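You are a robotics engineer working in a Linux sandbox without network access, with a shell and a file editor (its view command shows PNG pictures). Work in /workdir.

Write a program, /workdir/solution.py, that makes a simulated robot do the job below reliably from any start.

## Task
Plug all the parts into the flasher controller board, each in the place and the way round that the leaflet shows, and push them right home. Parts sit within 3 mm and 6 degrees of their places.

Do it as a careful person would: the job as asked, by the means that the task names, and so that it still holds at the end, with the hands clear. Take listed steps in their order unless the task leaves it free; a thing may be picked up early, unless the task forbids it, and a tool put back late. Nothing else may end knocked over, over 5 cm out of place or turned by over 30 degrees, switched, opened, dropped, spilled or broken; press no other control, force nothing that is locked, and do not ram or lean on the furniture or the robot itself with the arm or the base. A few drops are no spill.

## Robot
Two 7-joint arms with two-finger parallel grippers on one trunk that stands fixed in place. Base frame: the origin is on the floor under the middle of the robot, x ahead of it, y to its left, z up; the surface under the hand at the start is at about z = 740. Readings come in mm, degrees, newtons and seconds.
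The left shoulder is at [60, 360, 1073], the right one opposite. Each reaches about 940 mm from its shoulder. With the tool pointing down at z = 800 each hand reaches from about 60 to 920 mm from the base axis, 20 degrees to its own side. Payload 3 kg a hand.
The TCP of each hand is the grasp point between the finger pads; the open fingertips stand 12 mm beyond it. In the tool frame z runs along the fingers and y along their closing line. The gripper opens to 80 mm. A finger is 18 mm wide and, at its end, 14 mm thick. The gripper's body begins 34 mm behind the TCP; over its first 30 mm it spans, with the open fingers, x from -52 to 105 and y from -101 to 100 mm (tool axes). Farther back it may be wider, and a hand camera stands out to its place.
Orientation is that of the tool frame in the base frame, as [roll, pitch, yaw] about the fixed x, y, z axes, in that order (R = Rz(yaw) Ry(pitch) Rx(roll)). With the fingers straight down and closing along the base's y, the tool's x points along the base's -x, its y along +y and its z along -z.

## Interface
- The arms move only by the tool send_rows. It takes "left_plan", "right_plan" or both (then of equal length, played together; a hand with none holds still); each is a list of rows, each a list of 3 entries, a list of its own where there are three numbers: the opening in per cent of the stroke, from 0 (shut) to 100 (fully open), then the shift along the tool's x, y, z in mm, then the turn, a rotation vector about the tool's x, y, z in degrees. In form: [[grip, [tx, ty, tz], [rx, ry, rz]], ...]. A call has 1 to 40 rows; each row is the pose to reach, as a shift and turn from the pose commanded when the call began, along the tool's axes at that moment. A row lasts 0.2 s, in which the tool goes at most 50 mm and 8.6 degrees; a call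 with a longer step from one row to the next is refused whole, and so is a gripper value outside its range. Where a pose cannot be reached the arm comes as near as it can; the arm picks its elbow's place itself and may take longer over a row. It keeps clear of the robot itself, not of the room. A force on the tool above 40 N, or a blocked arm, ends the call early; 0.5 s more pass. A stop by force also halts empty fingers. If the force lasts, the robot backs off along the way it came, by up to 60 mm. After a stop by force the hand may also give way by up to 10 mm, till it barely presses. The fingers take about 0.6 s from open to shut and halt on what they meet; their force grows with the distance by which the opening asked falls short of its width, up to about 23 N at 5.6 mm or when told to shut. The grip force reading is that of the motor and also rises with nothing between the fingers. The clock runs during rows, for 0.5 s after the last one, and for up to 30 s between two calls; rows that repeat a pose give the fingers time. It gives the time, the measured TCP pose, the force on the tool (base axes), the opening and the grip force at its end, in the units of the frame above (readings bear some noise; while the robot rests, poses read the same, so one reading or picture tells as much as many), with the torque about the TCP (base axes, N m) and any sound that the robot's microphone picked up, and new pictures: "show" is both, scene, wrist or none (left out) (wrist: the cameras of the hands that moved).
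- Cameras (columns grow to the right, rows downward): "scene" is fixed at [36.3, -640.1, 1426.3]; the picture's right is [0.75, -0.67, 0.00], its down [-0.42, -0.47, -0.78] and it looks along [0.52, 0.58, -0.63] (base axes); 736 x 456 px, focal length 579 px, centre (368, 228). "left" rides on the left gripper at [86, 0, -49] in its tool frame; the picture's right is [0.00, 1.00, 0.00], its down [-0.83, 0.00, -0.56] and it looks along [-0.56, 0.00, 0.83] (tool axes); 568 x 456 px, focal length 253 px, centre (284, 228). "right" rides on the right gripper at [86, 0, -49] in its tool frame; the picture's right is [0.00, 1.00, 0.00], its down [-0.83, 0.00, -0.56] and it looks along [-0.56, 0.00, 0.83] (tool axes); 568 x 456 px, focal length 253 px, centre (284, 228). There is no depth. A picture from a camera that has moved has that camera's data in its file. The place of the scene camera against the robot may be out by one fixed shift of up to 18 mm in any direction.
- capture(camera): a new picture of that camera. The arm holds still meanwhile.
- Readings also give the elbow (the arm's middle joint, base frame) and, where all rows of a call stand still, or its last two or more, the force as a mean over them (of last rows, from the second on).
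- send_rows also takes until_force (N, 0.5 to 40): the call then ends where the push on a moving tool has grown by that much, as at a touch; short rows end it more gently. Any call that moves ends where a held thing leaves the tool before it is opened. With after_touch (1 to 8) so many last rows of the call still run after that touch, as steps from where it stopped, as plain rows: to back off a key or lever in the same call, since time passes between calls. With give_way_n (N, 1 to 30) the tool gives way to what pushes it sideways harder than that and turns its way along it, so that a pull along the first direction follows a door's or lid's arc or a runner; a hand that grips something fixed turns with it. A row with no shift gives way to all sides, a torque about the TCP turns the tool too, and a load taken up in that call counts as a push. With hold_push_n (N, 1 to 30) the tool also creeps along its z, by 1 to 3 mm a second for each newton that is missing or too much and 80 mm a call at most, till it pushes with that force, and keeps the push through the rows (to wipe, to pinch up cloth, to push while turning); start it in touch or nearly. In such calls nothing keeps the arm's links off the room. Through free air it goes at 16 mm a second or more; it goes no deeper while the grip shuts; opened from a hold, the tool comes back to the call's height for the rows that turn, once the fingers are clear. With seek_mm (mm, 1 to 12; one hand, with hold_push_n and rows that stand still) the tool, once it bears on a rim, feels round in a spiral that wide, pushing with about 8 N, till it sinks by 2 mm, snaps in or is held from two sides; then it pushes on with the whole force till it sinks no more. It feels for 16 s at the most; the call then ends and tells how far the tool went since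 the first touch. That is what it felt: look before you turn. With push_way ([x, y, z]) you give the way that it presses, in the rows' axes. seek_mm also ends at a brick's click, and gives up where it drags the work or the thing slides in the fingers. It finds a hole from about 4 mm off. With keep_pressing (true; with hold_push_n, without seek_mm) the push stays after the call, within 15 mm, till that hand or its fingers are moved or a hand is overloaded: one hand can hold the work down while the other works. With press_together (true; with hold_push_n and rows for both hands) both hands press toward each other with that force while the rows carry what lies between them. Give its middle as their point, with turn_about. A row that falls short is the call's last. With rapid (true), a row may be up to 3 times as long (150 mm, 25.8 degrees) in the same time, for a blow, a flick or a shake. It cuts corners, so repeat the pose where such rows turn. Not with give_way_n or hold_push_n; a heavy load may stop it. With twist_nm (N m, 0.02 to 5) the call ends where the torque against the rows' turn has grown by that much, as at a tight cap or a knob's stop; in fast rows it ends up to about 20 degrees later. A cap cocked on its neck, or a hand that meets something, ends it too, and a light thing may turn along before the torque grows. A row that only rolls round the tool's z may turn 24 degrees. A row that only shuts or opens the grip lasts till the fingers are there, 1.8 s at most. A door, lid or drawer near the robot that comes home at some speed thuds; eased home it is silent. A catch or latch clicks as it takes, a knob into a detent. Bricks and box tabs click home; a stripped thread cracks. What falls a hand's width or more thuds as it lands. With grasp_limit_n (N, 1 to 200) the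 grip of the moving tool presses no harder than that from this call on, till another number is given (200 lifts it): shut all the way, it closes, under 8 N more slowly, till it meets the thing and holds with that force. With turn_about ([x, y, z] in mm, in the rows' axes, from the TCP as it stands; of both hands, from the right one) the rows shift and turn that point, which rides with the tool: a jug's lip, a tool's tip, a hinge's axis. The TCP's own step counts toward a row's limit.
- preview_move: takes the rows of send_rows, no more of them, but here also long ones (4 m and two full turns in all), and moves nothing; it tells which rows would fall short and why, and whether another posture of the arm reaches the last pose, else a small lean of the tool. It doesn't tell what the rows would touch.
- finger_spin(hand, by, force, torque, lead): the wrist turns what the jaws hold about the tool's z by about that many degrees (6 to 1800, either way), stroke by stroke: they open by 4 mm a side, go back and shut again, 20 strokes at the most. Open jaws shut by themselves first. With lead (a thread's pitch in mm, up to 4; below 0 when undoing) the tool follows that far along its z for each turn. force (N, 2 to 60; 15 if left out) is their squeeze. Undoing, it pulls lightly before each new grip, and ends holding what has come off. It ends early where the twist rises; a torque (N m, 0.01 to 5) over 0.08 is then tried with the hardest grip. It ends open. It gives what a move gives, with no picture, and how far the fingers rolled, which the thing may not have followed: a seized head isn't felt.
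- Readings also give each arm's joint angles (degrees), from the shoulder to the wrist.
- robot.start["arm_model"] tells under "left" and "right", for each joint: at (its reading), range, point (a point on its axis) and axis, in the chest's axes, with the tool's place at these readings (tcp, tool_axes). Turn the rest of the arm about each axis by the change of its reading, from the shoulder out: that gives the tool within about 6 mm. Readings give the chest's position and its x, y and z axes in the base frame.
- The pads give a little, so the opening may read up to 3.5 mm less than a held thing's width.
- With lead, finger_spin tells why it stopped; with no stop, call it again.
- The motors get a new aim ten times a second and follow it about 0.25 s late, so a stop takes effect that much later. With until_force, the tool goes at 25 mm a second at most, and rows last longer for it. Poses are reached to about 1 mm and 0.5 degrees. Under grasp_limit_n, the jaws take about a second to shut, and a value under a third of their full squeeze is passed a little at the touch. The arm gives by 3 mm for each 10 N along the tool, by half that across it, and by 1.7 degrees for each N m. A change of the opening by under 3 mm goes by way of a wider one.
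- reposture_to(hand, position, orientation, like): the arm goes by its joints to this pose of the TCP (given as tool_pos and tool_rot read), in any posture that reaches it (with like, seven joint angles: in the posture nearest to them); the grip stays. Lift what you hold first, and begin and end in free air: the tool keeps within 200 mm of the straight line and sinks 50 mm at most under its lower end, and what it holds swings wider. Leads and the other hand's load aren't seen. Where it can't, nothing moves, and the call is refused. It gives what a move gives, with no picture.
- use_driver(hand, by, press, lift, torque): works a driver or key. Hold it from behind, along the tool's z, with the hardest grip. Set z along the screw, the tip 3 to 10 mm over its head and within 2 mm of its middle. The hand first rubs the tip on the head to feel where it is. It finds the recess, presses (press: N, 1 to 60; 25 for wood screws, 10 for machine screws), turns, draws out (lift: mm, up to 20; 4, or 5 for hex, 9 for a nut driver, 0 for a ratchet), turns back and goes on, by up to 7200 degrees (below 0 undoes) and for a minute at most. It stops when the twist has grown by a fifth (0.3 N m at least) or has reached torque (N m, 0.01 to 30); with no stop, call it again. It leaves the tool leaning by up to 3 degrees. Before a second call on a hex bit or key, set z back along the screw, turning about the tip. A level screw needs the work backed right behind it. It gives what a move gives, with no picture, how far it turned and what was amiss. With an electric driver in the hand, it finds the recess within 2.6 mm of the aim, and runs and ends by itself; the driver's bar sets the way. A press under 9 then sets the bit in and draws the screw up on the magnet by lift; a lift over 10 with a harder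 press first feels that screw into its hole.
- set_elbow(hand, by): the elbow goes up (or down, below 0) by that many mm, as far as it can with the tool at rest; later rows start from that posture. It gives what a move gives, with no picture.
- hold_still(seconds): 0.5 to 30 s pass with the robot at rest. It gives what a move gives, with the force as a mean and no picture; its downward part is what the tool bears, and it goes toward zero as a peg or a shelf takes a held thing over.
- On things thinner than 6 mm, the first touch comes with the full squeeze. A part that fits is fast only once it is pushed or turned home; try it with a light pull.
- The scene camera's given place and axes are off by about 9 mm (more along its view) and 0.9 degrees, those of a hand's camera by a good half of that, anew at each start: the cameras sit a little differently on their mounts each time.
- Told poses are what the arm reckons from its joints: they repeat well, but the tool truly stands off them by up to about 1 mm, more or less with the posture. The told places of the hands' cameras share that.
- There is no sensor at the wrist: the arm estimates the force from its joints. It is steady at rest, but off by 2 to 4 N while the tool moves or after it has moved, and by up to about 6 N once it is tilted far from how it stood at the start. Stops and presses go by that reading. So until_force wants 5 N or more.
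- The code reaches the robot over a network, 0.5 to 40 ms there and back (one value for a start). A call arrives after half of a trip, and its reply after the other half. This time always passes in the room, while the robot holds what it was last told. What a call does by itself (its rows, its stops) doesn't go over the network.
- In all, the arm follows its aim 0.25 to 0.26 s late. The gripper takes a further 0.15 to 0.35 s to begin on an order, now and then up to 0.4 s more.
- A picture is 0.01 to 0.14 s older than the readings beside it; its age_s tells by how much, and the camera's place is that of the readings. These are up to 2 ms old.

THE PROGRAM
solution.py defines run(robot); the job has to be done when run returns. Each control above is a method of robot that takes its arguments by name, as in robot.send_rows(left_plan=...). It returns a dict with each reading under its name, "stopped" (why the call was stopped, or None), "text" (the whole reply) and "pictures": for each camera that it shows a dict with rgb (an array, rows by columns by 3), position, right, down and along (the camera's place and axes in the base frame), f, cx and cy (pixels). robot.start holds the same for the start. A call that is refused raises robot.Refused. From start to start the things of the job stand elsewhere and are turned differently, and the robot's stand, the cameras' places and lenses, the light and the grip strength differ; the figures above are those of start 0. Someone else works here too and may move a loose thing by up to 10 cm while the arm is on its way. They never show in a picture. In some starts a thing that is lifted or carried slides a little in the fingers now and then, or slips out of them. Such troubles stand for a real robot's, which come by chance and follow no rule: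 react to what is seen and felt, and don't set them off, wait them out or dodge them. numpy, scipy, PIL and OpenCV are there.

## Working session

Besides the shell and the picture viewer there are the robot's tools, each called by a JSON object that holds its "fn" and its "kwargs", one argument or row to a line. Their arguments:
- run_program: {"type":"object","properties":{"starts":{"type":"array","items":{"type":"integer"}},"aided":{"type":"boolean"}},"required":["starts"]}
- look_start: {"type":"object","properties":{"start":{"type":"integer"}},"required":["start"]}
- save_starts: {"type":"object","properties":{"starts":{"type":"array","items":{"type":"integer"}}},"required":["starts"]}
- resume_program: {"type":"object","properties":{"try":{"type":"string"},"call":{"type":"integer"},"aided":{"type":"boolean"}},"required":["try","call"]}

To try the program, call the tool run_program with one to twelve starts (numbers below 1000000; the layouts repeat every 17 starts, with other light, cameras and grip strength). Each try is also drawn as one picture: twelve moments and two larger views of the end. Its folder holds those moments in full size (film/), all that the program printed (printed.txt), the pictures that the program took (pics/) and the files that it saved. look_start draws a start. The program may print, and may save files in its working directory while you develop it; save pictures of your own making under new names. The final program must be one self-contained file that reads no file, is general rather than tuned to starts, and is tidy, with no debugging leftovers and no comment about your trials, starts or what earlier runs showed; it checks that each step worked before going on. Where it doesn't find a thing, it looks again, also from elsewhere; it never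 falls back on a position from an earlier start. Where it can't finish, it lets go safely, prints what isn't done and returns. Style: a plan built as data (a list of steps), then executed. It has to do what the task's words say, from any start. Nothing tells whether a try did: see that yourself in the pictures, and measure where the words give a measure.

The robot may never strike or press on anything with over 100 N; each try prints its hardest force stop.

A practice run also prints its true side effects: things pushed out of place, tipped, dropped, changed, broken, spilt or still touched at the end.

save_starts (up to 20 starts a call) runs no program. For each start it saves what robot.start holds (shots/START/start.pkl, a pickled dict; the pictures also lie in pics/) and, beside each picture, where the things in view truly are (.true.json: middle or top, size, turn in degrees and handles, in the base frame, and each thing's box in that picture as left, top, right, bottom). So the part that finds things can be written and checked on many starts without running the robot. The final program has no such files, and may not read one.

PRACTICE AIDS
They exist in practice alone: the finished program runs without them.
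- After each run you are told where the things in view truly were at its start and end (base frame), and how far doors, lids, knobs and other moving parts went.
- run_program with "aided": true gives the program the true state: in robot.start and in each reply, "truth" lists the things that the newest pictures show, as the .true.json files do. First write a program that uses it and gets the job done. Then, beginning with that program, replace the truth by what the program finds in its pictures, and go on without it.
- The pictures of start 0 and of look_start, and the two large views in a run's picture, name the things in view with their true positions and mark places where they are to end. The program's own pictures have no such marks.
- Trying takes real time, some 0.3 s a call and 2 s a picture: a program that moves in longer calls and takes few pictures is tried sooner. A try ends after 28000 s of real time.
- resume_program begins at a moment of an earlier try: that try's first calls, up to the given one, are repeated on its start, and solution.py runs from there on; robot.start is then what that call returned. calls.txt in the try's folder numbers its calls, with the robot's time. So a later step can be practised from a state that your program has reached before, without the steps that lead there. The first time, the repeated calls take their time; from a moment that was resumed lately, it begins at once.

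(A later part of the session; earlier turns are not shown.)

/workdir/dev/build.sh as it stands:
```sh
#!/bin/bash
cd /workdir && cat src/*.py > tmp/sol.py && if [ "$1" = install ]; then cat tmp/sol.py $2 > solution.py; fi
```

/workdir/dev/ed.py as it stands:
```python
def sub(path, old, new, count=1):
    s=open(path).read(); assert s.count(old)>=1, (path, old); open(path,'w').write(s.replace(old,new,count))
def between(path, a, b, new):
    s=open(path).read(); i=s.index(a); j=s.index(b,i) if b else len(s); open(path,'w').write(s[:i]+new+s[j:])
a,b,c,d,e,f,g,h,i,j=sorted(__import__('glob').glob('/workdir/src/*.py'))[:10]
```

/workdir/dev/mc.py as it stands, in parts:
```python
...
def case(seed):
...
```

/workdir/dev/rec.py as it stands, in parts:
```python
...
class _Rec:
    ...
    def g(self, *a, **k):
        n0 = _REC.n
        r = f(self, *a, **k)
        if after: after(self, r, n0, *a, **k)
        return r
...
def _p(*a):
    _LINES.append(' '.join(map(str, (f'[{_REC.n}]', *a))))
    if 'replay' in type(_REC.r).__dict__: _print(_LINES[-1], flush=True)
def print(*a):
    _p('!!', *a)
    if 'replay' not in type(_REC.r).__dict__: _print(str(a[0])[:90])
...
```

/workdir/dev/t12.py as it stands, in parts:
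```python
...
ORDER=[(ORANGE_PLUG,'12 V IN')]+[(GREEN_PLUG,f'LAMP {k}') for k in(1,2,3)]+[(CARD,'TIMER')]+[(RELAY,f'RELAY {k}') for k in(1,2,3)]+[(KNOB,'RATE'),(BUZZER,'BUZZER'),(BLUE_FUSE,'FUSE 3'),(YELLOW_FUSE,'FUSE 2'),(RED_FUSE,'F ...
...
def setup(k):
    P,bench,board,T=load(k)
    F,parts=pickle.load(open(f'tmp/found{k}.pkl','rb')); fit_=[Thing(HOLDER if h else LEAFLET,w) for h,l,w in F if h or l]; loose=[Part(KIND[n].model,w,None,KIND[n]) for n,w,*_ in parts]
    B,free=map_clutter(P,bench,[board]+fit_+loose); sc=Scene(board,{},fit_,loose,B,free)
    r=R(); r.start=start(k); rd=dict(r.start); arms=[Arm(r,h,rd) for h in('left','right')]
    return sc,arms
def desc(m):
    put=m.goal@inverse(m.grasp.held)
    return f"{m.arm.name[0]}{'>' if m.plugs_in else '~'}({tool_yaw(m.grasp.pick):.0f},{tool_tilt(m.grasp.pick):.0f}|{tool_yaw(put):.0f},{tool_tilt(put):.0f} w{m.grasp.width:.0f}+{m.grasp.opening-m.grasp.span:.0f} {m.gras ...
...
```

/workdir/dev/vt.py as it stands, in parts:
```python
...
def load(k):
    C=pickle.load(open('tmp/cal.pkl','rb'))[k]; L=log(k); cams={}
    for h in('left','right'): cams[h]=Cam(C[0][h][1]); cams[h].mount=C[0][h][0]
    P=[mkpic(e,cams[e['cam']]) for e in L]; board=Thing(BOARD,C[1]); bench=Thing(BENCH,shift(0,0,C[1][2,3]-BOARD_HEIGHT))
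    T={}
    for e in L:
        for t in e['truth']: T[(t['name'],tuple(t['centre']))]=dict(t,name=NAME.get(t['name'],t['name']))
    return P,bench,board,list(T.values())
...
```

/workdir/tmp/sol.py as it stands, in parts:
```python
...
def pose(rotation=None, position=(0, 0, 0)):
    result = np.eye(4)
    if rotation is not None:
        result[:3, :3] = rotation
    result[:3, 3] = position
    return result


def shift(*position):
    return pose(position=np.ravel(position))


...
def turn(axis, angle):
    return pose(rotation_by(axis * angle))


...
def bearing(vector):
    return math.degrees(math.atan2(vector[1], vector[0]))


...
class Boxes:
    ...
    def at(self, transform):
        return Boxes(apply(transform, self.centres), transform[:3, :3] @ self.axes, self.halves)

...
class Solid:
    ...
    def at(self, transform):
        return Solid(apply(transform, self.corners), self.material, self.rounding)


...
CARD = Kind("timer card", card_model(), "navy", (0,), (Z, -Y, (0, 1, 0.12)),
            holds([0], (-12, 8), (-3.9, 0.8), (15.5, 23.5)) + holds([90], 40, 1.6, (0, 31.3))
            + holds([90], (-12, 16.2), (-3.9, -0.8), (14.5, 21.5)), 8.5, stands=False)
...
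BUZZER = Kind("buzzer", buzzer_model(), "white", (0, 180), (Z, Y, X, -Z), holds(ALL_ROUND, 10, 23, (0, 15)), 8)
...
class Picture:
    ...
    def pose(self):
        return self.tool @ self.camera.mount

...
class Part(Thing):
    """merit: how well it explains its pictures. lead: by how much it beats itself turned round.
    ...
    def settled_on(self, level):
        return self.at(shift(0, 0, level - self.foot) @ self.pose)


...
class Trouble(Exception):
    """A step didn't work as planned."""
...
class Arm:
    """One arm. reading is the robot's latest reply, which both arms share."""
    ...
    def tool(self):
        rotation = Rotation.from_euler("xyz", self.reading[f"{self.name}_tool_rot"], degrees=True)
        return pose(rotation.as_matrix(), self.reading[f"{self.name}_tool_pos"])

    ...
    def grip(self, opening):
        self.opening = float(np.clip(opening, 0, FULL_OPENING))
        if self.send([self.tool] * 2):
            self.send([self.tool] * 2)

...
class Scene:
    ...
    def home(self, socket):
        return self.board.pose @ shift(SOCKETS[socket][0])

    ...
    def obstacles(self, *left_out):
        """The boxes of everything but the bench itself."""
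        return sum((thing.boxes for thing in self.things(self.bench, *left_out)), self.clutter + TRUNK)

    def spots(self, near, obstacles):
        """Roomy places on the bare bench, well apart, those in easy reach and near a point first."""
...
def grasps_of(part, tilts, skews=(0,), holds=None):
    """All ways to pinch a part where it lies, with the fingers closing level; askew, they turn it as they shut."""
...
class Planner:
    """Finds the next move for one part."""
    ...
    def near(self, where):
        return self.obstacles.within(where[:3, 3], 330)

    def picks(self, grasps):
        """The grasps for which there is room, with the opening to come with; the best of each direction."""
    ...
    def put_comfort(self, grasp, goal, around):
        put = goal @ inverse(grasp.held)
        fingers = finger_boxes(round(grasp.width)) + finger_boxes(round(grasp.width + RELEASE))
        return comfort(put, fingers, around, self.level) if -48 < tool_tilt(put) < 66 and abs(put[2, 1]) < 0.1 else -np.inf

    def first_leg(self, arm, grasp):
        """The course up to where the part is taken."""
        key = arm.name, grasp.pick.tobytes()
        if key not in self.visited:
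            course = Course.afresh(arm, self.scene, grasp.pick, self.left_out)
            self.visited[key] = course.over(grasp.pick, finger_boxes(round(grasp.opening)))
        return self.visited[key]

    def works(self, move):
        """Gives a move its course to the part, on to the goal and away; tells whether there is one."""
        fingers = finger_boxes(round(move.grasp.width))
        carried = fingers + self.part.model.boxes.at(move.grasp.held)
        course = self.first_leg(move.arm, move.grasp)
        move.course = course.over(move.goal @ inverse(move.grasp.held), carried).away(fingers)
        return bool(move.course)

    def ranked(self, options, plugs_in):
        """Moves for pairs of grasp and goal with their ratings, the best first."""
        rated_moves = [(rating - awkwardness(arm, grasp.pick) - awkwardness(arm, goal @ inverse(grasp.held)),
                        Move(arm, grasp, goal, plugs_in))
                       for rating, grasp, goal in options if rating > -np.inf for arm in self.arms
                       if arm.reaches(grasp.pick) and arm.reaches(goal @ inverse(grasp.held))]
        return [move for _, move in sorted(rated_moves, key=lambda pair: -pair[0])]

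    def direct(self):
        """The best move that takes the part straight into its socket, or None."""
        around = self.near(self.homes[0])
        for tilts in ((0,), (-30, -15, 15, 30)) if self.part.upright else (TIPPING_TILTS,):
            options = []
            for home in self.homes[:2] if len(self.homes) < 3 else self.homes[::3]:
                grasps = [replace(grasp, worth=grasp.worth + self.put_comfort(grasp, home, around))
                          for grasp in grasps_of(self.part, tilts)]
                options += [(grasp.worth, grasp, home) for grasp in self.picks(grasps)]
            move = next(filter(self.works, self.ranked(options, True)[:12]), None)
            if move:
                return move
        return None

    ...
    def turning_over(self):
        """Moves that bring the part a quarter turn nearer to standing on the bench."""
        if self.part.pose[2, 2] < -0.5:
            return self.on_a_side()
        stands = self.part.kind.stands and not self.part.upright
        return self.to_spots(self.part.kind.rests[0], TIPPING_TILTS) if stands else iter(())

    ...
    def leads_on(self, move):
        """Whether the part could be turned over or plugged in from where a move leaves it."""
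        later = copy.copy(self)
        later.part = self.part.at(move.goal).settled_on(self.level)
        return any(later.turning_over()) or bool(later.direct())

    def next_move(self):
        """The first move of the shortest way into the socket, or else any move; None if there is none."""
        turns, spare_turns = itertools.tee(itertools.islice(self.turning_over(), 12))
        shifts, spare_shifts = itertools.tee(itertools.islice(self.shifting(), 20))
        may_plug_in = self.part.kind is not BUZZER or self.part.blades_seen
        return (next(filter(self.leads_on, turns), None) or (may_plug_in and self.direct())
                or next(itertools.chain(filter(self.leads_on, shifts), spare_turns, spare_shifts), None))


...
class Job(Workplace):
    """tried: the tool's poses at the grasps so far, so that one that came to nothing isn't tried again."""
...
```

```bash
cd /workdir/dev; cat > /tmp/u2.py <<'E'
import sys; sys.path.insert(0,'/workdir/dev')
from t12 import *
for k in (1,):
    sc,arms=setup(k); sc.loose=[p for p in sc.loose if 'fuse' in p.kind.name]; sc.placed={s:kd for kd,s in ORDER[:9]}
    kind=BUZZER; spots=sc.spots(sc.home('BUZZER')[:3,3],sc.obstacles())
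    for spot,yaw in ((spots[1],0),(spots[0],270)):
        part=Part(kind.model,shift(spot)@turn(Z,yaw)@kind.rests[1],kind=kind); pl=Planner(sc,arms,part,'BUZZER',[])
        for m in itertools.islice(pl.turning_over(),6):
            l=copy.copy(pl); l.part=part.at(m.goal).settled_on(sc.level); d=l.direct()
            print(desc(m),m.goal[:3,3].round(),l.part.upright,d and desc(d))
            if not d:
                around=l.near(l.homes[0]); home=l.homes[0]
                G=[replace(g,worth=g.worth+l.put_comfort(g,home,around)) for g in grasps_of(l.part,(0,))]
                P=l.picks(G); print('  ',len(G),sum(g.worth>-99 for g in G),len(P)); R_=l.ranked([(g.worth,g,home) for g in P],True); print('  ',[(desc(x),bool(l.first_leg(x.arm,x.grasp)),l.works(x)) for x in R_[:5]])
E
timeout 500 python3 /tmp/u2.py
```

```text
r~(90,-33|-225,57 w23+9 16) [534. -50. 748.] True r>(-45,-0|0,0 w23+9 20)
r~(90,-36|-0,54 w23+9 15) [ 518. -130.  748.] True r>(-0,-0|0,0 w23+9 20)
r~(-270,-36|-255,54 w23+9 15) [ 518. -130.  748.] True r>(90,-0|0,0 w23+9 20)
r~(90,-36|45,54 w23+9 15) [ 518. -130.  748.] True r>(45,-0|0,0 w23+9 20)
r~(90,-33|-180,57 w23+9 16) [534. -50. 748.] True r>(0,-0|0,0 w23+9 20)
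r~(90,-33|-90,57 w23+9 16) [ 518. -226.  748.] True r>(90,-0|0,0 w23+9 20)
r~(-0,-33|-225,57 w23+9 16) [518. -98. 748.] True r>(-45,-0|0,0 w23+9 20)
r~(-0,-33|90,57 w23+9 16) [ 518. -194.  748.] True r>(90,-0|0,0 w23+9 20)
r~(-0,-36|45,54 w23+9 15) [ 518. -194.  748.] True r>(45,-0|0,0 w23+9 20)
l~(-0,-36|-180,54 w23+9 15) [534. -18. 748.] True r>(0,-0|0,0 w23+9 20)
r~(-0,-33|-90,57 w23+9 16) [ 534. -274.  748.] True r>(90,-0|0,0 w23+9 20)
l~(-180,55|-90,-35 w23+9 16) [534. 142. 748.] True l>(-90,-0|0,0 w23+9 20)
```

```bash
cd /workdir/dev; cat > /tmp/u3.py <<'E'
import sys; sys.path.insert(0,'/workdir/dev')
import os; os.environ.update(IDX='[9]',REST='1')
import mc; from mc import *
mc.MODE='moved'
lo=Planner.leads_on
def spy(s,m):
    r=lo(s,m); print('   ',desc(m),m.goal[:3,3].round(),round(bearing(m.goal[:3,0])),r); return r
Planner.leads_on=spy
nm=Planner.next_move
def spy2(s):
    print('next', s.part.pose[:3].round(2).tolist()); r=nm(s)
    raise SystemExit
Planner.next_move=spy2
print(case(1))
E
timeout 500 python3 /tmp/u3.py
```

```text
next [[-0.38, -0.0, 0.93, 544.92], [0.93, -0.0, 0.38, 81.07], [0.0, 1.0, 0.0, 751.77]]
    l~(22,-0|0,-0 w23+9 21) [530.  14. 752.] 90 True
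```

```bash
cd /workdir/dev; cat > e1.py <<'E'
from ed import *
sub(h,'''        around = self.near(self.homes[0])
''','''        if self.part.kind is BUZZER and not self.part.blades_seen:
            return None
        around = self.near(self.homes[0])
''')
sub(h,'''        return any(later.turning_over())''','''        later.part.blades_seen = later.part.upright
        return any(later.turning_over())''')
sub(h,'''        may_plug_in = self.part.kind is not BUZZER or self.part.blades_seen
        return (next(filter(self.leads_on, turns), None) or (may_plug_in and self.direct())
''','''        return (next(filter(self.leads_on, turns), None) or self.direct()
''')
E
python3 e1.py; rm e1.py; time IDX='[8,9]' REST=1 timeout 575 python3 mc.py moved 0 85
```

```text
75 ok 75 moves [ 0  9 40 26] time mean/max 8.5 31
real	5m34.618s
user	10m51.736s
sys	0m1.380s
```

```bash
cd /workdir; cat > dev/drop.py <<'E'

# ---- DEV ONLY: lets parts go on the way, to try the recovery ----
_DROP = dict(armed=False, done=set(), rng=None)
_oc2 = Job.carry_to
def _carry2(s, arm, goal):
    if _DROP['rng'] is None: _DROP['rng'] = np.random.default_rng(int(abs(s.scene.board.pose[:2, 3].sum()) * 1000))
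    key = len(s.scene.placed); kind = arm.load.part.kind
    if key not in _DROP['done']:
        _DROP['done'].add(key); _DROP['armed'] = _DROP['rng'].random() < (0.9 if kind is CARD else 0.5)
    try: return _oc2(s, arm, goal)
    finally: _DROP['armed'] = False
Job.carry_to = _carry2
_om = Arm.move
def _move2(arm, path):
    if not (_DROP['armed'] and arm.load and len(path) > 2): return _om(arm, path)
    _DROP['armed'] = False; k = int(_DROP['rng'].integers(1, len(path)))
    _om(arm, path[:k]); arm.grip(arm.width + 8); arm.grip(0); _p('  DROP', arm.load.part.kind.name, arm.tool[:3, 3].round())
    raise Trouble('dropped for practice')
Arm.move = _move2
E
cat dev/rec.py dev/drop.py > tmp/recdrop.py; dev/build.sh install tmp/recdrop.py; python3 -c "import solution"
```

```text
(no output)
```

{"fn": "run_program", "kwargs": {
  "starts": [17,18,19,20,21,22,23,24,25,26],
  "aided": true
}}

```text
start 17: the program ran to its end; ended at 1308 s after 694 calls; force stops 0; side effects: none; picture: runs/014_start17/film.png
truly, at the start (base frame, mm): relay middle [655.0, 32.0, 758.0], turned -9.0 degrees; red fuse middle [629.0, 158.0, 742.0], turned -106.0 degrees; green terminal plug middle [438.0, 79.0, 751.0], turned 8.0 degrees; relay middle [650.0, 120.0, 758.0], turned -25.0 degrees; yellow fuse middle [409.0, -195.0, 742.0], turned 132.0 degrees; green terminal plug middle [660.0, -4.0, 751.0], turned -106.0 degrees; relay middle [341.0, -45.0, 758.0], turned 172.0 degrees; blue fuse middle [410.0, -74.0, 742.0], turned -133.0 degrees; green terminal plug middle [637.0, -299.0, 751.0], turned 164.0 degrees; orange terminal plug middle [417.0, -383.0, 751.0], turned 106.0 degrees; timer card middle [573.0, -306.0, 769.0], turned -87.0 degrees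; buzzer middle [415.0, -147.0, 752.0], turned -47.0 degrees; black knob middle [410.0, 41.0, 749.0], turned -94.0 degrees; parts holder middle [531.0, -285.0, 748.0], turned -87.0 degrees; parts holder middle [533.0, 132.0, 748.0], turned -90.0 degrees; leaflet middle [829.0, -45.0, 873.0], turned -91.0 degrees
truly, at the end (base frame, mm): relay middle [535.0, 10.0, 786.0], turned -90.0 degrees; red fuse middle [493.0, 10.0, 779.0], turned 90.0 degrees; green terminal plug middle [577.0, -32.0, 779.0], turned -90.0 degrees; relay middle [535.0, -32.0, 786.0], turned -90.0 degrees; yellow fuse middle [493.0, -32.0, 779.0], turned 90.0 degrees; green terminal plug middle [577.0, 10.0, 779.0], turned -91.0 degrees; relay middle [535.0, -74.0, 786.0], turned -91.0 degrees; blue fuse middle [493.0, -74.0, 779.0], turned 90.0 degrees; green terminal plug middle [577.0, -74.0, 779.0], turned -90.0 degrees; orange terminal plug middle [577.0, -168.0, 780.0], turned -88.0 degrees; timer card middle [536.0, -142.0, 789.0], turned -90.0 degrees; buzzer middle [495.0, -120.0, 780.0], turned -88.0 degrees; black knob middle [495.0, -172.0, 783.0], turned -143.0 degrees; blue lead middle [373.0, -562.0, 742.0]; yellow lead middle [473.0, -563.0, 742.0]; blue plug middle [395.0, -684.0, 746.0], turned 100.0 degrees
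orange plug into 12 V IN: it isn't where it was
orange plug into 12 V IN: dropped for practice
green plug into LAMP 1: dropped for practice
green plug into LAMP 2: dropped for practice
green plug into LAMP 3: dropped for practice
timer card into TIMER: dropped for practice
relay into RELAY 3: dropped for practice
knob into RATE: dropped for practice
buzzer into BUZZER: it isn't where it was
buzzer into BUZZER: dropped for practice
buzzer into BUZZER: it isn't where it was
blue fuse into FUSE 3: dropped for practice
yellow fuse into FUSE 2: dropped for practice
red fuse into FUSE 1: dropped for practice
All the parts are plugged in.

start 18: the program ran to its end; ended at 1619 s after 879 calls; force stops 0; side effects: none; picture: runs/014_start18/film.png
truly, at the start (base frame, mm): relay middle [536.0, 143.0, 758.0], turned 13.0 degrees; red fuse middle [815.0, 203.0, 742.0], turned -3.0 degrees; green terminal plug middle [518.0, 274.0, 751.0], turned -13.0 degrees; relay middle [782.0, -22.0, 758.0], turned -133.0 degrees; yellow fuse middle [686.0, -141.0, 742.0], turned -167.0 degrees; green terminal plug middle [770.0, 185.0, 751.0], turned -62.0 degrees; relay middle [564.0, -295.0, 758.0], turned -110.0 degrees; blue fuse middle [838.0, 84.0, 742.0], turned -100.0 degrees; green terminal plug middle [832.0, -60.0, 751.0], turned 100.0 degrees; orange terminal plug middle [667.0, -230.0, 760.0], turned 95.0 degrees; timer card middle [709.0, -226.0, 769.0], turned -85.0 degrees; buzzer middle [489.0, 8.0, 752.0], turned 72.0 degrees; black knob middle [786.0, -193.0, 749.0], turned -72.0 degrees; parts holder middle [683.0, 232.0, 748.0], turned -90.0 degrees; parts holder middle [665.0, -207.0, 748.0], turned -85.0 degrees; blue lead middle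 [523.0, -463.0, 742.0]
truly, at the end (base frame, mm): relay middle [685.0, 110.0, 786.0], turned -91.0 degrees; red fuse middle [643.0, 110.0, 779.0], turned 90.0 degrees; green terminal plug middle [727.0, 26.0, 779.0], turned -90.0 degrees; relay middle [685.0, 68.0, 786.0], turned -90.0 degrees; yellow fuse middle [643.0, 68.0, 779.0], turned 90.0 degrees; green terminal plug middle [727.0, 110.0, 779.0], turned -90.0 degrees; relay middle [685.0, 26.0, 786.0], turned -89.0 degrees; blue fuse middle [643.0, 26.0, 780.0], turned 90.0 degrees; green terminal plug middle [727.0, 68.0, 779.0], turned -90.0 degrees; orange terminal plug middle [727.0, -68.0, 780.0], turned -89.0 degrees; timer card middle [535.0, -66.0, 742.0], turned -90.0 degrees; buzzer middle [645.0, -20.0, 780.0], turned 89.0 degrees; black knob middle [645.0, -72.0, 783.0], turned -76.0 degrees; blue plug middle [501.0, -584.0, 746.0], turned 97.0 degrees; blue plug middle [545.0, -584.0, 746.0], turned 100.0 degrees; blue lead middle [523.0, -463.0, 742.0]
green plug into LAMP 1: dropped for practice
timer card into TIMER: dropped for practice
timer card into TIMER: no way is left to get the part in
timer card into TIMER: no way is left to get the part in
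timer card into TIMER: no way is left to get the part in
relay into RELAY 2: dropped for practice
Not done: timer card into TIMER

start 19: the program ran to its end; ended at 992 s after 520 calls; force stops 1, the hardest at 40 N; side effects: none; picture: runs/014_start19/film.png
truly, at the start (base frame, mm): relay middle [673.0, 92.0, 758.0], turned -74.0 degrees; red fuse middle [490.0, 374.0, 742.0], turned 179.0 degrees; green terminal plug middle [425.0, 281.0, 751.0], turned -39.0 degrees; relay middle [422.0, 44.0, 758.0], turned -85.0 degrees; yellow fuse middle [352.0, 8.0, 742.0], turned 38.0 degrees; green terminal plug middle [647.0, 216.0, 751.0], turned -79.0 degrees; relay middle [343.0, 137.0, 758.0], turned -111.0 degrees; blue fuse middle [649.0, 404.0, 742.0], turned 63.0 degrees; green terminal plug middle [568.0, -15.0, 751.0], turned -80.0 degrees; orange terminal plug middle [649.0, -193.0, 751.0], turned 3.0 degrees; timer card middle [575.0, -122.0, 769.0], turned -90.0 degrees; buzzer middle [643.0, 145.0, 752.0], turned -156.0 degrees; black knob middle [647.0, -28.0, 749.0], turned -58.0 degrees; parts holder middle [534.0, -99.0, 748.0], turned -90.0 degrees; parts holder middle [532.0, 316.0, 748.0], turned -87.0 degrees; leaflet middle [836.0, 83.0, 873.0], turned -78.0 degrees
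truly, at the end (base frame, mm): relay middle [535.0, 210.0, 786.0], turned -91.0 degrees; red fuse middle [493.0, 210.0, 780.0], turned 90.0 degrees; green terminal plug middle [577.0, 126.0, 779.0], turned -91.0 degrees; relay middle [535.0, 168.0, 786.0], turned -91.0 degrees; yellow fuse middle [493.0, 168.0, 779.0], turned -90.0 degrees; green terminal plug middle [577.0, 210.0, 780.0], turned -90.0 degrees; relay middle [535.0, 126.0, 786.0], turned -91.0 degrees; blue fuse middle [493.0, 125.0, 779.0], turned 90.0 degrees; green terminal plug middle [577.0, 168.0, 779.0], turned -91.0 degrees; orange terminal plug middle [577.0, 32.0, 780.0], turned -90.0 degrees; timer card middle [535.0, 58.0, 789.0], turned -90.0 degrees; buzzer middle [495.0, 80.0, 780.0], turned -90.0 degrees; black knob middle [495.0, 28.0, 783.0], turned 179.0 degrees; blue plug middle [395.0, -484.0, 746.0], turned 100.0 degrees; blue plug middle [351.0, -484.0, 746.0], turned 97.0 degrees; yellow plug middle [451.0, -484.0, 746.0], turned 103.0 degrees
green plug into LAMP 1: dropped for practice
green plug into LAMP 3: dropped for practice
timer card into TIMER: dropped for practice
knob into RATE: dropped for practice
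buzzer into BUZZER: dropped for practice
yellow fuse into FUSE 2: dropped for practice
yellow fuse into FUSE 2: it isn't where it was
red fuse into FUSE 1: dropped for practice
All the parts are plugged in.

start 20: the program ran to its end; ended at 1240 s after 686 calls; force stops 0; side effects: none; picture: runs/014_start20/film.png
truly, at the start (base frame, mm): relay middle [572.0, 68.0, 748.0], turned 83.0 degrees; red fuse middle [836.0, -46.0, 742.0], turned -16.0 degrees; green terminal plug middle [486.0, 126.0, 751.0], turned 90.0 degrees; relay middle [894.0, 117.0, 758.0], turned -12.0 degrees; yellow fuse middle [808.0, -92.0, 742.0], turned -81.0 degrees; green terminal plug middle [568.0, -24.0, 751.0], turned 160.0 degrees; relay middle [552.0, -80.0, 758.0], turned -96.0 degrees; blue fuse middle [554.0, -134.0, 742.0], turned 62.0 degrees; green terminal plug middle [799.0, -342.0, 751.0], turned 98.0 degrees; orange terminal plug middle [706.0, -408.0, 751.0], turned 75.0 degrees; timer card middle [715.0, -303.0, 769.0], turned -86.0 degrees; buzzer middle [621.0, -409.0, 752.0], turned -123.0 degrees; black knob middle [498.0, -395.0, 749.0], turned -122.0 degrees; parts holder middle [683.0, 132.0, 748.0], turned -90.0 degrees; parts holder middle [672.0, -283.0, 748.0], turned -86.0 degrees; blue lead middle [523.0, -563.0, 742.0]
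truly, at the end (base frame, mm): relay middle [685.0, -32.0, 786.0], turned -90.0 degrees; red fuse middle [870.0, -14.0, 742.0], turned 85.0 degrees; green terminal plug middle [727.0, 10.0, 779.0], turned -90.0 degrees; relay middle [685.0, -74.0, 786.0], turned -90.0 degrees; yellow fuse middle [643.0, -32.0, 779.0], turned 90.0 degrees; green terminal plug middle [727.0, -74.0, 779.0], turned -90.0 degrees; relay middle [685.0, 10.0, 786.0], turned -89.0 degrees; blue fuse middle [643.0, -75.0, 779.0], turned 90.0 degrees; green terminal plug middle [727.0, -32.0, 780.0], turned -90.0 degrees; orange terminal plug middle [727.0, -168.0, 779.0], turned -90.0 degrees; timer card middle [686.0, -143.0, 790.0], turned -90.0 degrees; buzzer middle [645.0, -120.0, 780.0], turned 91.0 degrees; black knob middle [645.0, -172.0, 783.0], turned -125.0 degrees; blue lead middle [523.0, -563.0, 742.0]; blue plug middle [501.0, -684.0, 746.0], turned 97.0 degrees; blue plug middle [545.0, -684.0, 746.0], turned 100.0 degrees
orange plug into 12 V IN: dropped for practice
green plug into LAMP 1: dropped for practice
green plug into LAMP 1: the fingers shut to 20.3 mm
green plug into LAMP 1: the fingers shut to 20.3 mm
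green plug into LAMP 3: the right arm was held up: stopped in row 3 (right hand): the held
timer card into TIMER: dropped for practice
relay into RELAY 2: dropped for practice
buzzer into BUZZER: dropped for practice
blue fuse into FUSE 3: dropped for practice
blue fuse into FUSE 3: the fingers shut to 0.0 mm
blue fuse into FUSE 3: it isn't where it was
red fuse into FUSE 1: the fingers shut to 0.0 mm
red fuse into FUSE 1: no way is left to get the part in
red fuse into FUSE 1: no way is left to get the part in
red fuse into FUSE 1: no way is left to get the part in
Not done: red fuse into FUSE 1

start 21: the program ran to its end; ended at 973 s after 517 calls; force stops 0; side effects: none; picture: runs/014_start21/film.png
truly, at the start (base frame, mm): relay middle [736.0, 175.0, 758.0], turned 56.0 degrees; red fuse middle [420.0, 192.0, 742.0], turned 5.0 degrees; green terminal plug middle [593.0, 362.0, 760.0], turned -89.0 degrees; relay middle [723.0, 357.0, 758.0], turned -176.0 degrees; yellow fuse middle [432.0, -52.0, 742.0], turned 60.0 degrees; green terminal plug middle [637.0, 317.0, 760.0], turned 1.0 degrees; relay middle [480.0, 137.0, 748.0], turned 91.0 degrees; blue fuse middle [454.0, 346.0, 742.0], turned 94.0 degrees; green terminal plug middle [717.0, -84.0, 751.0], turned -131.0 degrees; orange terminal plug middle [456.0, -118.0, 751.0], turned -170.0 degrees; timer card middle [656.0, -132.0, 769.0], turned -87.0 degrees; buzzer middle [715.0, 3.0, 752.0], turned 162.0 degrees; black knob middle [405.0, 77.0, 749.0], turned 93.0 degrees; parts holder middle [593.0, 339.0, 748.0], turned -89.0 degrees; parts holder middle [614.0, -111.0, 748.0], turned -87.0 degrees; leaflet middle [893.0, 43.0, 873.0], turned -83.0 degrees
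truly, at the end (base frame, mm): relay middle [585.0, 210.0, 786.0], turned -90.0 degrees; red fuse middle [543.0, 210.0, 779.0], turned -90.0 degrees; green terminal plug middle [627.0, 168.0, 779.0], turned -90.0 degrees; relay middle [585.0, 126.0, 786.0], turned -90.0 degrees; yellow fuse middle [543.0, 168.0, 779.0], turned -90.0 degrees; green terminal plug middle [627.0, 210.0, 780.0], turned -90.0 degrees; relay middle [585.0, 168.0, 786.0], turned -90.0 degrees; blue fuse middle [543.0, 126.0, 779.0], turned 90.0 degrees; green terminal plug middle [627.0, 126.0, 779.0], turned -90.0 degrees; orange terminal plug middle [627.0, 32.0, 780.0], turned -91.0 degrees; timer card middle [586.0, 58.0, 789.0], turned -91.0 degrees; buzzer middle [545.0, 80.0, 780.0], turned 89.0 degrees; black knob middle [545.0, 28.0, 783.0], turned 94.0 degrees; blue plug middle [401.0, -484.0, 746.0], turned 97.0 degrees; blue plug middle [445.0, -484.0, 746.0], turned 100.0 degrees; yellow plug middle [501.0, -484.0, 746.0], turned 103.0 degrees
orange plug into 12 V IN: dropped for practice
green plug into LAMP 1: dropped for practice
green plug into LAMP 3: dropped for practice
timer card into TIMER: dropped for practice
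timer card into TIMER: it doesn't go in
buzzer into BUZZER: dropped for practice
yellow fuse into FUSE 2: dropped for practice
red fuse into FUSE 1: dropped for practice
All the parts are plugged in.

start 22: the program ran to its end; ended at 846 s after 440 calls; force stops 0; side effects: none; picture: runs/014_start22/film.png
truly, at the start (base frame, mm): relay middle [464.0, 98.0, 758.0], turned 25.0 degrees; red fuse middle [405.0, 89.0, 742.0], turned 163.0 degrees; green terminal plug middle [745.0, 285.0, 751.0], turned -47.0 degrees; relay middle [675.0, 166.0, 758.0], turned 171.0 degrees; yellow fuse middle [581.0, -128.0, 742.0], turned 72.0 degrees; green terminal plug middle [728.0, 47.0, 751.0], turned -81.0 degrees; relay middle [422.0, 30.0, 758.0], turned -52.0 degrees; blue fuse middle [419.0, 276.0, 742.0], turned 124.0 degrees; green terminal plug middle [712.0, -56.0, 751.0], turned 31.0 degrees; orange terminal plug middle [682.0, -223.0, 751.0], turned 84.0 degrees; timer card middle [625.0, -215.0, 769.0], turned -90.0 degrees; buzzer middle [423.0, -85.0, 752.0], turned 89.0 degrees; black knob middle [636.0, -310.0, 749.0], turned 18.0 degrees; parts holder middle [583.0, 232.0, 748.0], turned -90.0 degrees; parts holder middle [583.0, -192.0, 748.0], turned -90.0 degrees; yellow lead middle [523.0, -463.0, 742.0]
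truly, at the end (base frame, mm): relay middle [464.0, 98.0, 758.0], turned 25.0 degrees; red fuse middle [405.0, 89.0, 742.0], turned 163.0 degrees; green terminal plug middle [627.0, 26.0, 779.0], turned -90.0 degrees; relay middle [675.0, 166.0, 758.0], turned 171.0 degrees; yellow fuse middle [581.0, -128.0, 742.0], turned 72.0 degrees; green terminal plug middle [627.0, 110.0, 780.0], turned -90.0 degrees; relay middle [422.0, 30.0, 758.0], turned -52.0 degrees; blue fuse middle [419.0, 276.0, 742.0], turned 124.0 degrees; green terminal plug middle [627.0, 68.0, 779.0], turned -90.0 degrees; orange terminal plug middle [627.0, -68.0, 780.0], turned -90.0 degrees; timer card middle [599.0, -124.0, 746.0], turned -91.0 degrees; buzzer middle [423.0, -85.0, 752.0], turned 89.0 degrees; black knob middle [636.0, -310.0, 749.0], turned 18.0 degrees; blue plug middle [401.0, -584.0, 746.0], turned 97.0 degrees; blue plug middle [445.0, -584.0, 746.0], turned 100.0 degrees; yellow plug middle [501.0, -584.0, 746.0], turned 103.0 degrees
green plug into LAMP 3: dropped for practice
timer card into TIMER: dropped for practice
timer card into TIMER: no way is left to get the part in
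timer card into TIMER: no way is left to get the part in
timer card into TIMER: no way is left to get the part in
relay into RELAY 1: the left arm was held up: out of reach
relay into RELAY 1: the left arm was held up: out of reach
relay into RELAY 1: the left arm was held up: out of reach
relay into RELAY 2: the left arm was held up: out of reach
relay into RELAY 2: the left arm was held up: out of reach
relay into RELAY 2: the left arm was held up: out of reach
Not done: timer card into TIMER; relay into RELAY 1; relay into RELAY 2; relay into RELAY

start 23: the program ran to its end; ended at 1706 s after 818 calls; force stops 0; side effects: none; picture: runs/014_start23/film.png
truly, at the start (base frame, mm): relay middle [383.0, 105.0, 758.0], turned -31.0 degrees; red fuse middle [637.0, 237.0, 742.0], turned -79.0 degrees; green terminal plug middle [375.0, 303.0, 751.0], turned -158.0 degrees; relay middle [669.0, 184.0, 758.0], turned 143.0 degrees; yellow fuse middle [535.0, -193.0, 742.0], turned 16.0 degrees; green terminal plug middle [551.0, 262.0, 751.0], turned 139.0 degrees; relay middle [667.0, 75.0, 758.0], turned -17.0 degrees; blue fuse middle [405.0, 57.0, 742.0], turned 85.0 degrees; green terminal plug middle [430.0, -24.0, 751.0], turned 95.0 degrees; orange terminal plug middle [664.0, -204.0, 751.0], turned -124.0 degrees; timer card middle [575.0, -115.0, 769.0], turned -90.0 degrees; buzzer middle [664.0, 22.0, 752.0], turned -10.0 degrees; black knob middle [340.0, 60.0, 749.0], turned 4.0 degrees; parts holder middle [533.0, 332.0, 748.0], turned -90.0 degrees; parts holder middle [533.0, -92.0, 748.0], turned -90.0 degrees; yellow lead middle [473.0, -363.0, 742.0]
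truly, at the end (base frame, mm): relay middle [535.0, 168.0, 786.0], turned -90.0 degrees; red fuse middle [493.0, 210.0, 779.0], turned 90.0 degrees; green terminal plug middle [578.0, 125.0, 780.0], turned -91.0 degrees; relay middle [535.0, 210.0, 786.0], turned -89.0 degrees; yellow fuse middle [493.0, 168.0, 779.0], turned 90.0 degrees; green terminal plug middle [577.0, 210.0, 780.0], turned -90.0 degrees; relay middle [535.0, 126.0, 786.0], turned -90.0 degrees; blue fuse middle [493.0, 126.0, 779.0], turned 90.0 degrees; green terminal plug middle [577.0, 168.0, 779.0], turned -90.0 degrees; orange terminal plug middle [578.0, 32.0, 780.0], turned -91.0 degrees; timer card middle [536.0, 58.0, 789.0], turned -90.0 degrees; buzzer middle [495.0, 80.0, 780.0], turned -89.0 degrees; black knob middle [495.0, 28.0, 783.0], turned -2.0 degrees; blue plug middle [395.0, -484.0, 746.0], turned 100.0 degrees; blue plug middle [351.0, -484.0, 746.0], turned 97.0 degrees; yellow plug middle [451.0, -484.0, 746.0], turned 103.0 degrees
orange plug into 12 V IN: dropped for practice
green plug into LAMP 1: the fingers shut to 20.2 mm
green plug into LAMP 1: the fingers shut to 20.0 mm
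timer card into TIMER: dropped for practice
relay into RELAY 2: dropped for practice
relay into RELAY 2: it doesn't go in
relay into RELAY 2: it doesn't go in
relay into RELAY 2: it doesn't go in
relay into RELAY 2: it doesn't go in
relay into RELAY 2: it doesn't go in
relay into RELAY 2: it doesn't go in
relay into RELAY 2: it doesn't go in
relay into RELAY 2: no way is left to get the part in
yellow fuse into FUSE 2: dropped for practice
All the parts are plugged in.

start 24: the program ran to its end; ended at 1567 s after 821 calls; force stops 0; side effects: none; picture: runs/014_start24/film.png
truly, at the start (base frame, mm): relay middle [599.0, -86.0, 758.0], turned -101.0 degrees; red fuse middle [563.0, 77.0, 742.0], turned -90.0 degrees; green terminal plug middle [625.0, 162.0, 748.0], turned -31.0 degrees; relay middle [843.0, 149.0, 758.0], turned -32.0 degrees; yellow fuse middle [595.0, -17.0, 742.0], turned 134.0 degrees; green terminal plug middle [782.0, 60.0, 751.0], turned 144.0 degrees; relay middle [592.0, -243.0, 758.0], turned -96.0 degrees; blue fuse middle [631.0, -186.0, 742.0], turned 145.0 degrees; green terminal plug middle [873.0, -323.0, 751.0], turned -8.0 degrees; orange terminal plug middle [705.0, -404.0, 751.0], turned -117.0 degrees; timer card middle [793.0, -333.0, 769.0], turned -92.0 degrees; buzzer middle [646.0, -244.0, 752.0], turned 61.0 degrees; black knob middle [820.0, -421.0, 749.0], turned -175.0 degrees; blue lead middle [573.0, -562.0, 742.0]; yellow lead middle [673.0, -563.0, 742.0]; parts holder middle [752.0, -308.0, 748.0], turned -92.0 degrees
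truly, at the end (base frame, mm): relay middle [735.0, 10.0, 786.0], turned -90.0 degrees; red fuse middle [693.0, 10.0, 779.0], turned 90.0 degrees; green terminal plug middle [777.0, -74.0, 779.0], turned -91.0 degrees; relay middle [735.0, -32.0, 786.0], turned -91.0 degrees; yellow fuse middle [693.0, -32.0, 779.0], turned 90.0 degrees; green terminal plug middle [777.0, 10.0, 779.0], turned -90.0 degrees; relay middle [735.0, -74.0, 786.0], turned -90.0 degrees; blue fuse middle [693.0, -74.0, 779.0], turned -90.0 degrees; green terminal plug middle [777.0, -32.0, 779.0], turned -90.0 degrees; orange terminal plug middle [777.0, -168.0, 779.0], turned -90.0 degrees; timer card middle [568.0, 158.0, 742.0], turned 90.0 degrees; buzzer middle [695.0, -120.0, 780.0], turned 91.0 degrees; black knob middle [695.0, -172.0, 783.0], turned -87.0 degrees; blue lead middle [573.0, -562.0, 742.0]; blue plug middle [551.0, -684.0, 746.0], turned 97.0 degrees; blue plug middle [595.0, -684.0, 746.0], turned 100.0 degrees
timer card into TIMER: dropped for practice
timer card into TIMER: no way is left to get the part in
timer card into TIMER: it isn't where it was
timer card into TIMER: no way is left to get the part in
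timer card into TIMER: no way is left to get the part in
blue fuse into FUSE 3: the fingers met something
blue fuse into FUSE 3: dropped for practice
Not done: timer card into TIMER

start 25: the program ran to its end; ended at 1032 s after 537 calls; force stops 0; side effects: none; picture: runs/014_start25/film.png
truly, at the start (base frame, mm): relay middle [649.0, 250.0, 758.0], turned 135.0 degrees; red fuse middle [420.0, 247.0, 742.0], turned -31.0 degrees; green terminal plug middle [332.0, 335.0, 751.0], turned -109.0 degrees; relay middle [529.0, 395.0, 758.0], turned -42.0 degrees; yellow fuse middle [399.0, -108.0, 742.0], turned 130.0 degrees; green terminal plug middle [534.0, 260.0, 751.0], turned 179.0 degrees; relay middle [368.0, 201.0, 758.0], turned 8.0 degrees; blue fuse middle [655.0, 192.0, 742.0], turned -154.0 degrees; green terminal plug middle [674.0, -61.0, 751.0], turned -101.0 degrees; orange terminal plug middle [571.0, -159.0, 760.0], turned 98.0 degrees; timer card middle [612.0, -154.0, 769.0], turned -82.0 degrees; buzzer middle [421.0, 165.0, 752.0], turned 118.0 degrees; black knob middle [337.0, -16.0, 749.0], turned 175.0 degrees; parts holder middle [568.0, -137.0, 748.0], turned -82.0 degrees; parts holder middle [533.0, 332.0, 748.0], turned -90.0 degrees; yellow lead middle [473.0, -363.0, 742.0]
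truly, at the end (base frame, mm): relay middle [535.0, 210.0, 786.0], turned -90.0 degrees; red fuse middle [493.0, 210.0, 779.0], turned 90.0 degrees; green terminal plug middle [577.0, 126.0, 780.0], turned -91.0 degrees; relay middle [535.0, 126.0, 786.0], turned -89.0 degrees; yellow fuse middle [493.0, 168.0, 779.0], turned 90.0 degrees; green terminal plug middle [577.0, 210.0, 779.0], turned -90.0 degrees; relay middle [535.0, 168.0, 786.0], turned -89.0 degrees; blue fuse middle [493.0, 127.0, 779.0], turned 90.0 degrees; green terminal plug middle [577.0, 168.0, 779.0], turned -90.0 degrees; orange terminal plug middle [577.0, 32.0, 779.0], turned -90.0 degrees; timer card middle [536.0, 58.0, 789.0], turned -89.0 degrees; buzzer middle [495.0, 80.0, 780.0], turned 90.0 degrees; black knob middle [495.0, 28.0, 783.0], turned 173.0 degrees; blue plug middle [395.0, -484.0, 746.0], turned 100.0 degrees; blue plug middle [351.0, -484.0, 746.0], turned 97.0 degrees; yellow plug middle [451.0, -484.0, 746.0], turned 103.0 degrees
orange plug into 12 V IN: dropped for practice
green plug into LAMP 2: dropped for practice
green plug into LAMP 3: dropped for practice
green plug into LAMP 3: it isn't where it was
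green plug into LAMP 3: it isn't where it was
timer card into TIMER: dropped for practice
All the parts are plugged in.

start 26: the program ran to its end; ended at 956 s after 497 calls; force stops 0; side effects: none; picture: runs/014_start26/film.png
truly, at the start (base frame, mm): relay middle [485.0, 197.0, 758.0], turned -66.0 degrees; red fuse middle [439.0, 166.0, 742.0], turned 13.0 degrees; green terminal plug middle [570.0, 374.0, 751.0], turned 85.0 degrees; relay middle [524.0, 111.0, 758.0], turned 176.0 degrees; yellow fuse middle [499.0, -79.0, 742.0], turned -53.0 degrees; green terminal plug middle [717.0, 228.0, 748.0], turned -84.0 degrees; relay middle [452.0, -13.0, 758.0], turned -66.0 degrees; blue fuse middle [437.0, 226.0, 742.0], turned -36.0 degrees; green terminal plug middle [755.0, -133.0, 751.0], turned 86.0 degrees; orange terminal plug middle [709.0, -235.0, 751.0], turned -127.0 degrees; timer card middle [675.0, -165.0, 769.0], turned -90.0 degrees; buzzer middle [814.0, -19.0, 752.0], turned 104.0 degrees; black knob middle [753.0, 154.0, 749.0], turned -125.0 degrees; parts holder middle [633.0, -142.0, 748.0], turned -90.0 degrees; parts holder middle [683.0, 319.0, 748.0], turned -91.0 degrees; yellow lead middle [573.0, -413.0, 742.0]
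truly, at the end (base frame, mm): relay middle [635.0, 118.0, 786.0], turned -90.0 degrees; red fuse middle [593.0, 160.0, 779.0], turned 90.0 degrees; green terminal plug middle [677.0, 76.0, 779.0], turned -90.0 degrees; relay middle [635.0, 160.0, 786.0], turned -90.0 degrees; yellow fuse middle [541.0, 2.0, 742.0], turned -155.0 degrees; green terminal plug middle [677.0, 160.0, 779.0], turned -91.0 degrees; relay middle [635.0, 76.0, 786.0], turned -89.0 degrees; blue fuse middle [593.0, 76.0, 779.0], turned 90.0 degrees; green terminal plug middle [677.0, 118.0, 779.0], turned -90.0 degrees; orange terminal plug middle [677.0, -18.0, 779.0], turned -90.0 degrees; timer card middle [635.0, 8.0, 789.0], turned -91.0 degrees; buzzer middle [595.0, 30.0, 780.0], turned 90.0 degrees; black knob middle [595.0, -22.0, 783.0], turned -123.0 degrees; blue plug middle [451.0, -534.0, 746.0], turned 97.0 degrees; blue plug middle [495.0, -534.0, 746.0], turned 100.0 degrees; yellow plug middle [551.0, -534.0, 746.0], turned 103.0 degrees
orange plug into 12 V IN: dropped for practice
green plug into LAMP 1: it isn't where it was
relay into RELAY 3: dropped for practice
knob into RATE: dropped for practice
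yellow fuse into FUSE 2: dropped for practice
yellow fuse into FUSE 2: the fingers met something
yellow fuse into FUSE 2: no way is left to get the part in
yellow fuse into FUSE 2: no way is left to get the part in
yellow fuse into FUSE 2: no way is left to get the part in
Not done: yellow fuse into FUSE 2
```

```bash
cd /workdir; ls; ls runs | tail -30; wc -l src/*; cat dev/build.sh
```

```text
dev
pics
runs
shots
solution.py
src
start0
tmp
010_start6
010_start7
010_start8
010_start9
011_start0
012_start2
012_start3
012_start4
013_start10
013_start11
013_start12
013_start13
013_start14
013_start15
013_start16
013_start5
013_start6
013_start7
013_start8
013_start9
014_start17
014_start18
014_start19
014_start20
014_start21
014_start22
014_start23
014_start24
014_start25
014_start26
   166 src/a_geometry.py
   145 src/b_shapes.py
   127 src/c_kit.py
   251 src/d_vision.py
   171 src/e_scene.py
   262 src/f_parts.py
   225 src/g_arm.py
   355 src/h_plan.py
   255 src/i_look.py
   265 src/j_job.py
  2222 total
#!/bin/bash
cd /workdir && cat src/*.py > tmp/sol.py && if [ "$1" = install ]; then cat tmp/sol.py $2 > solution.py; fi
```

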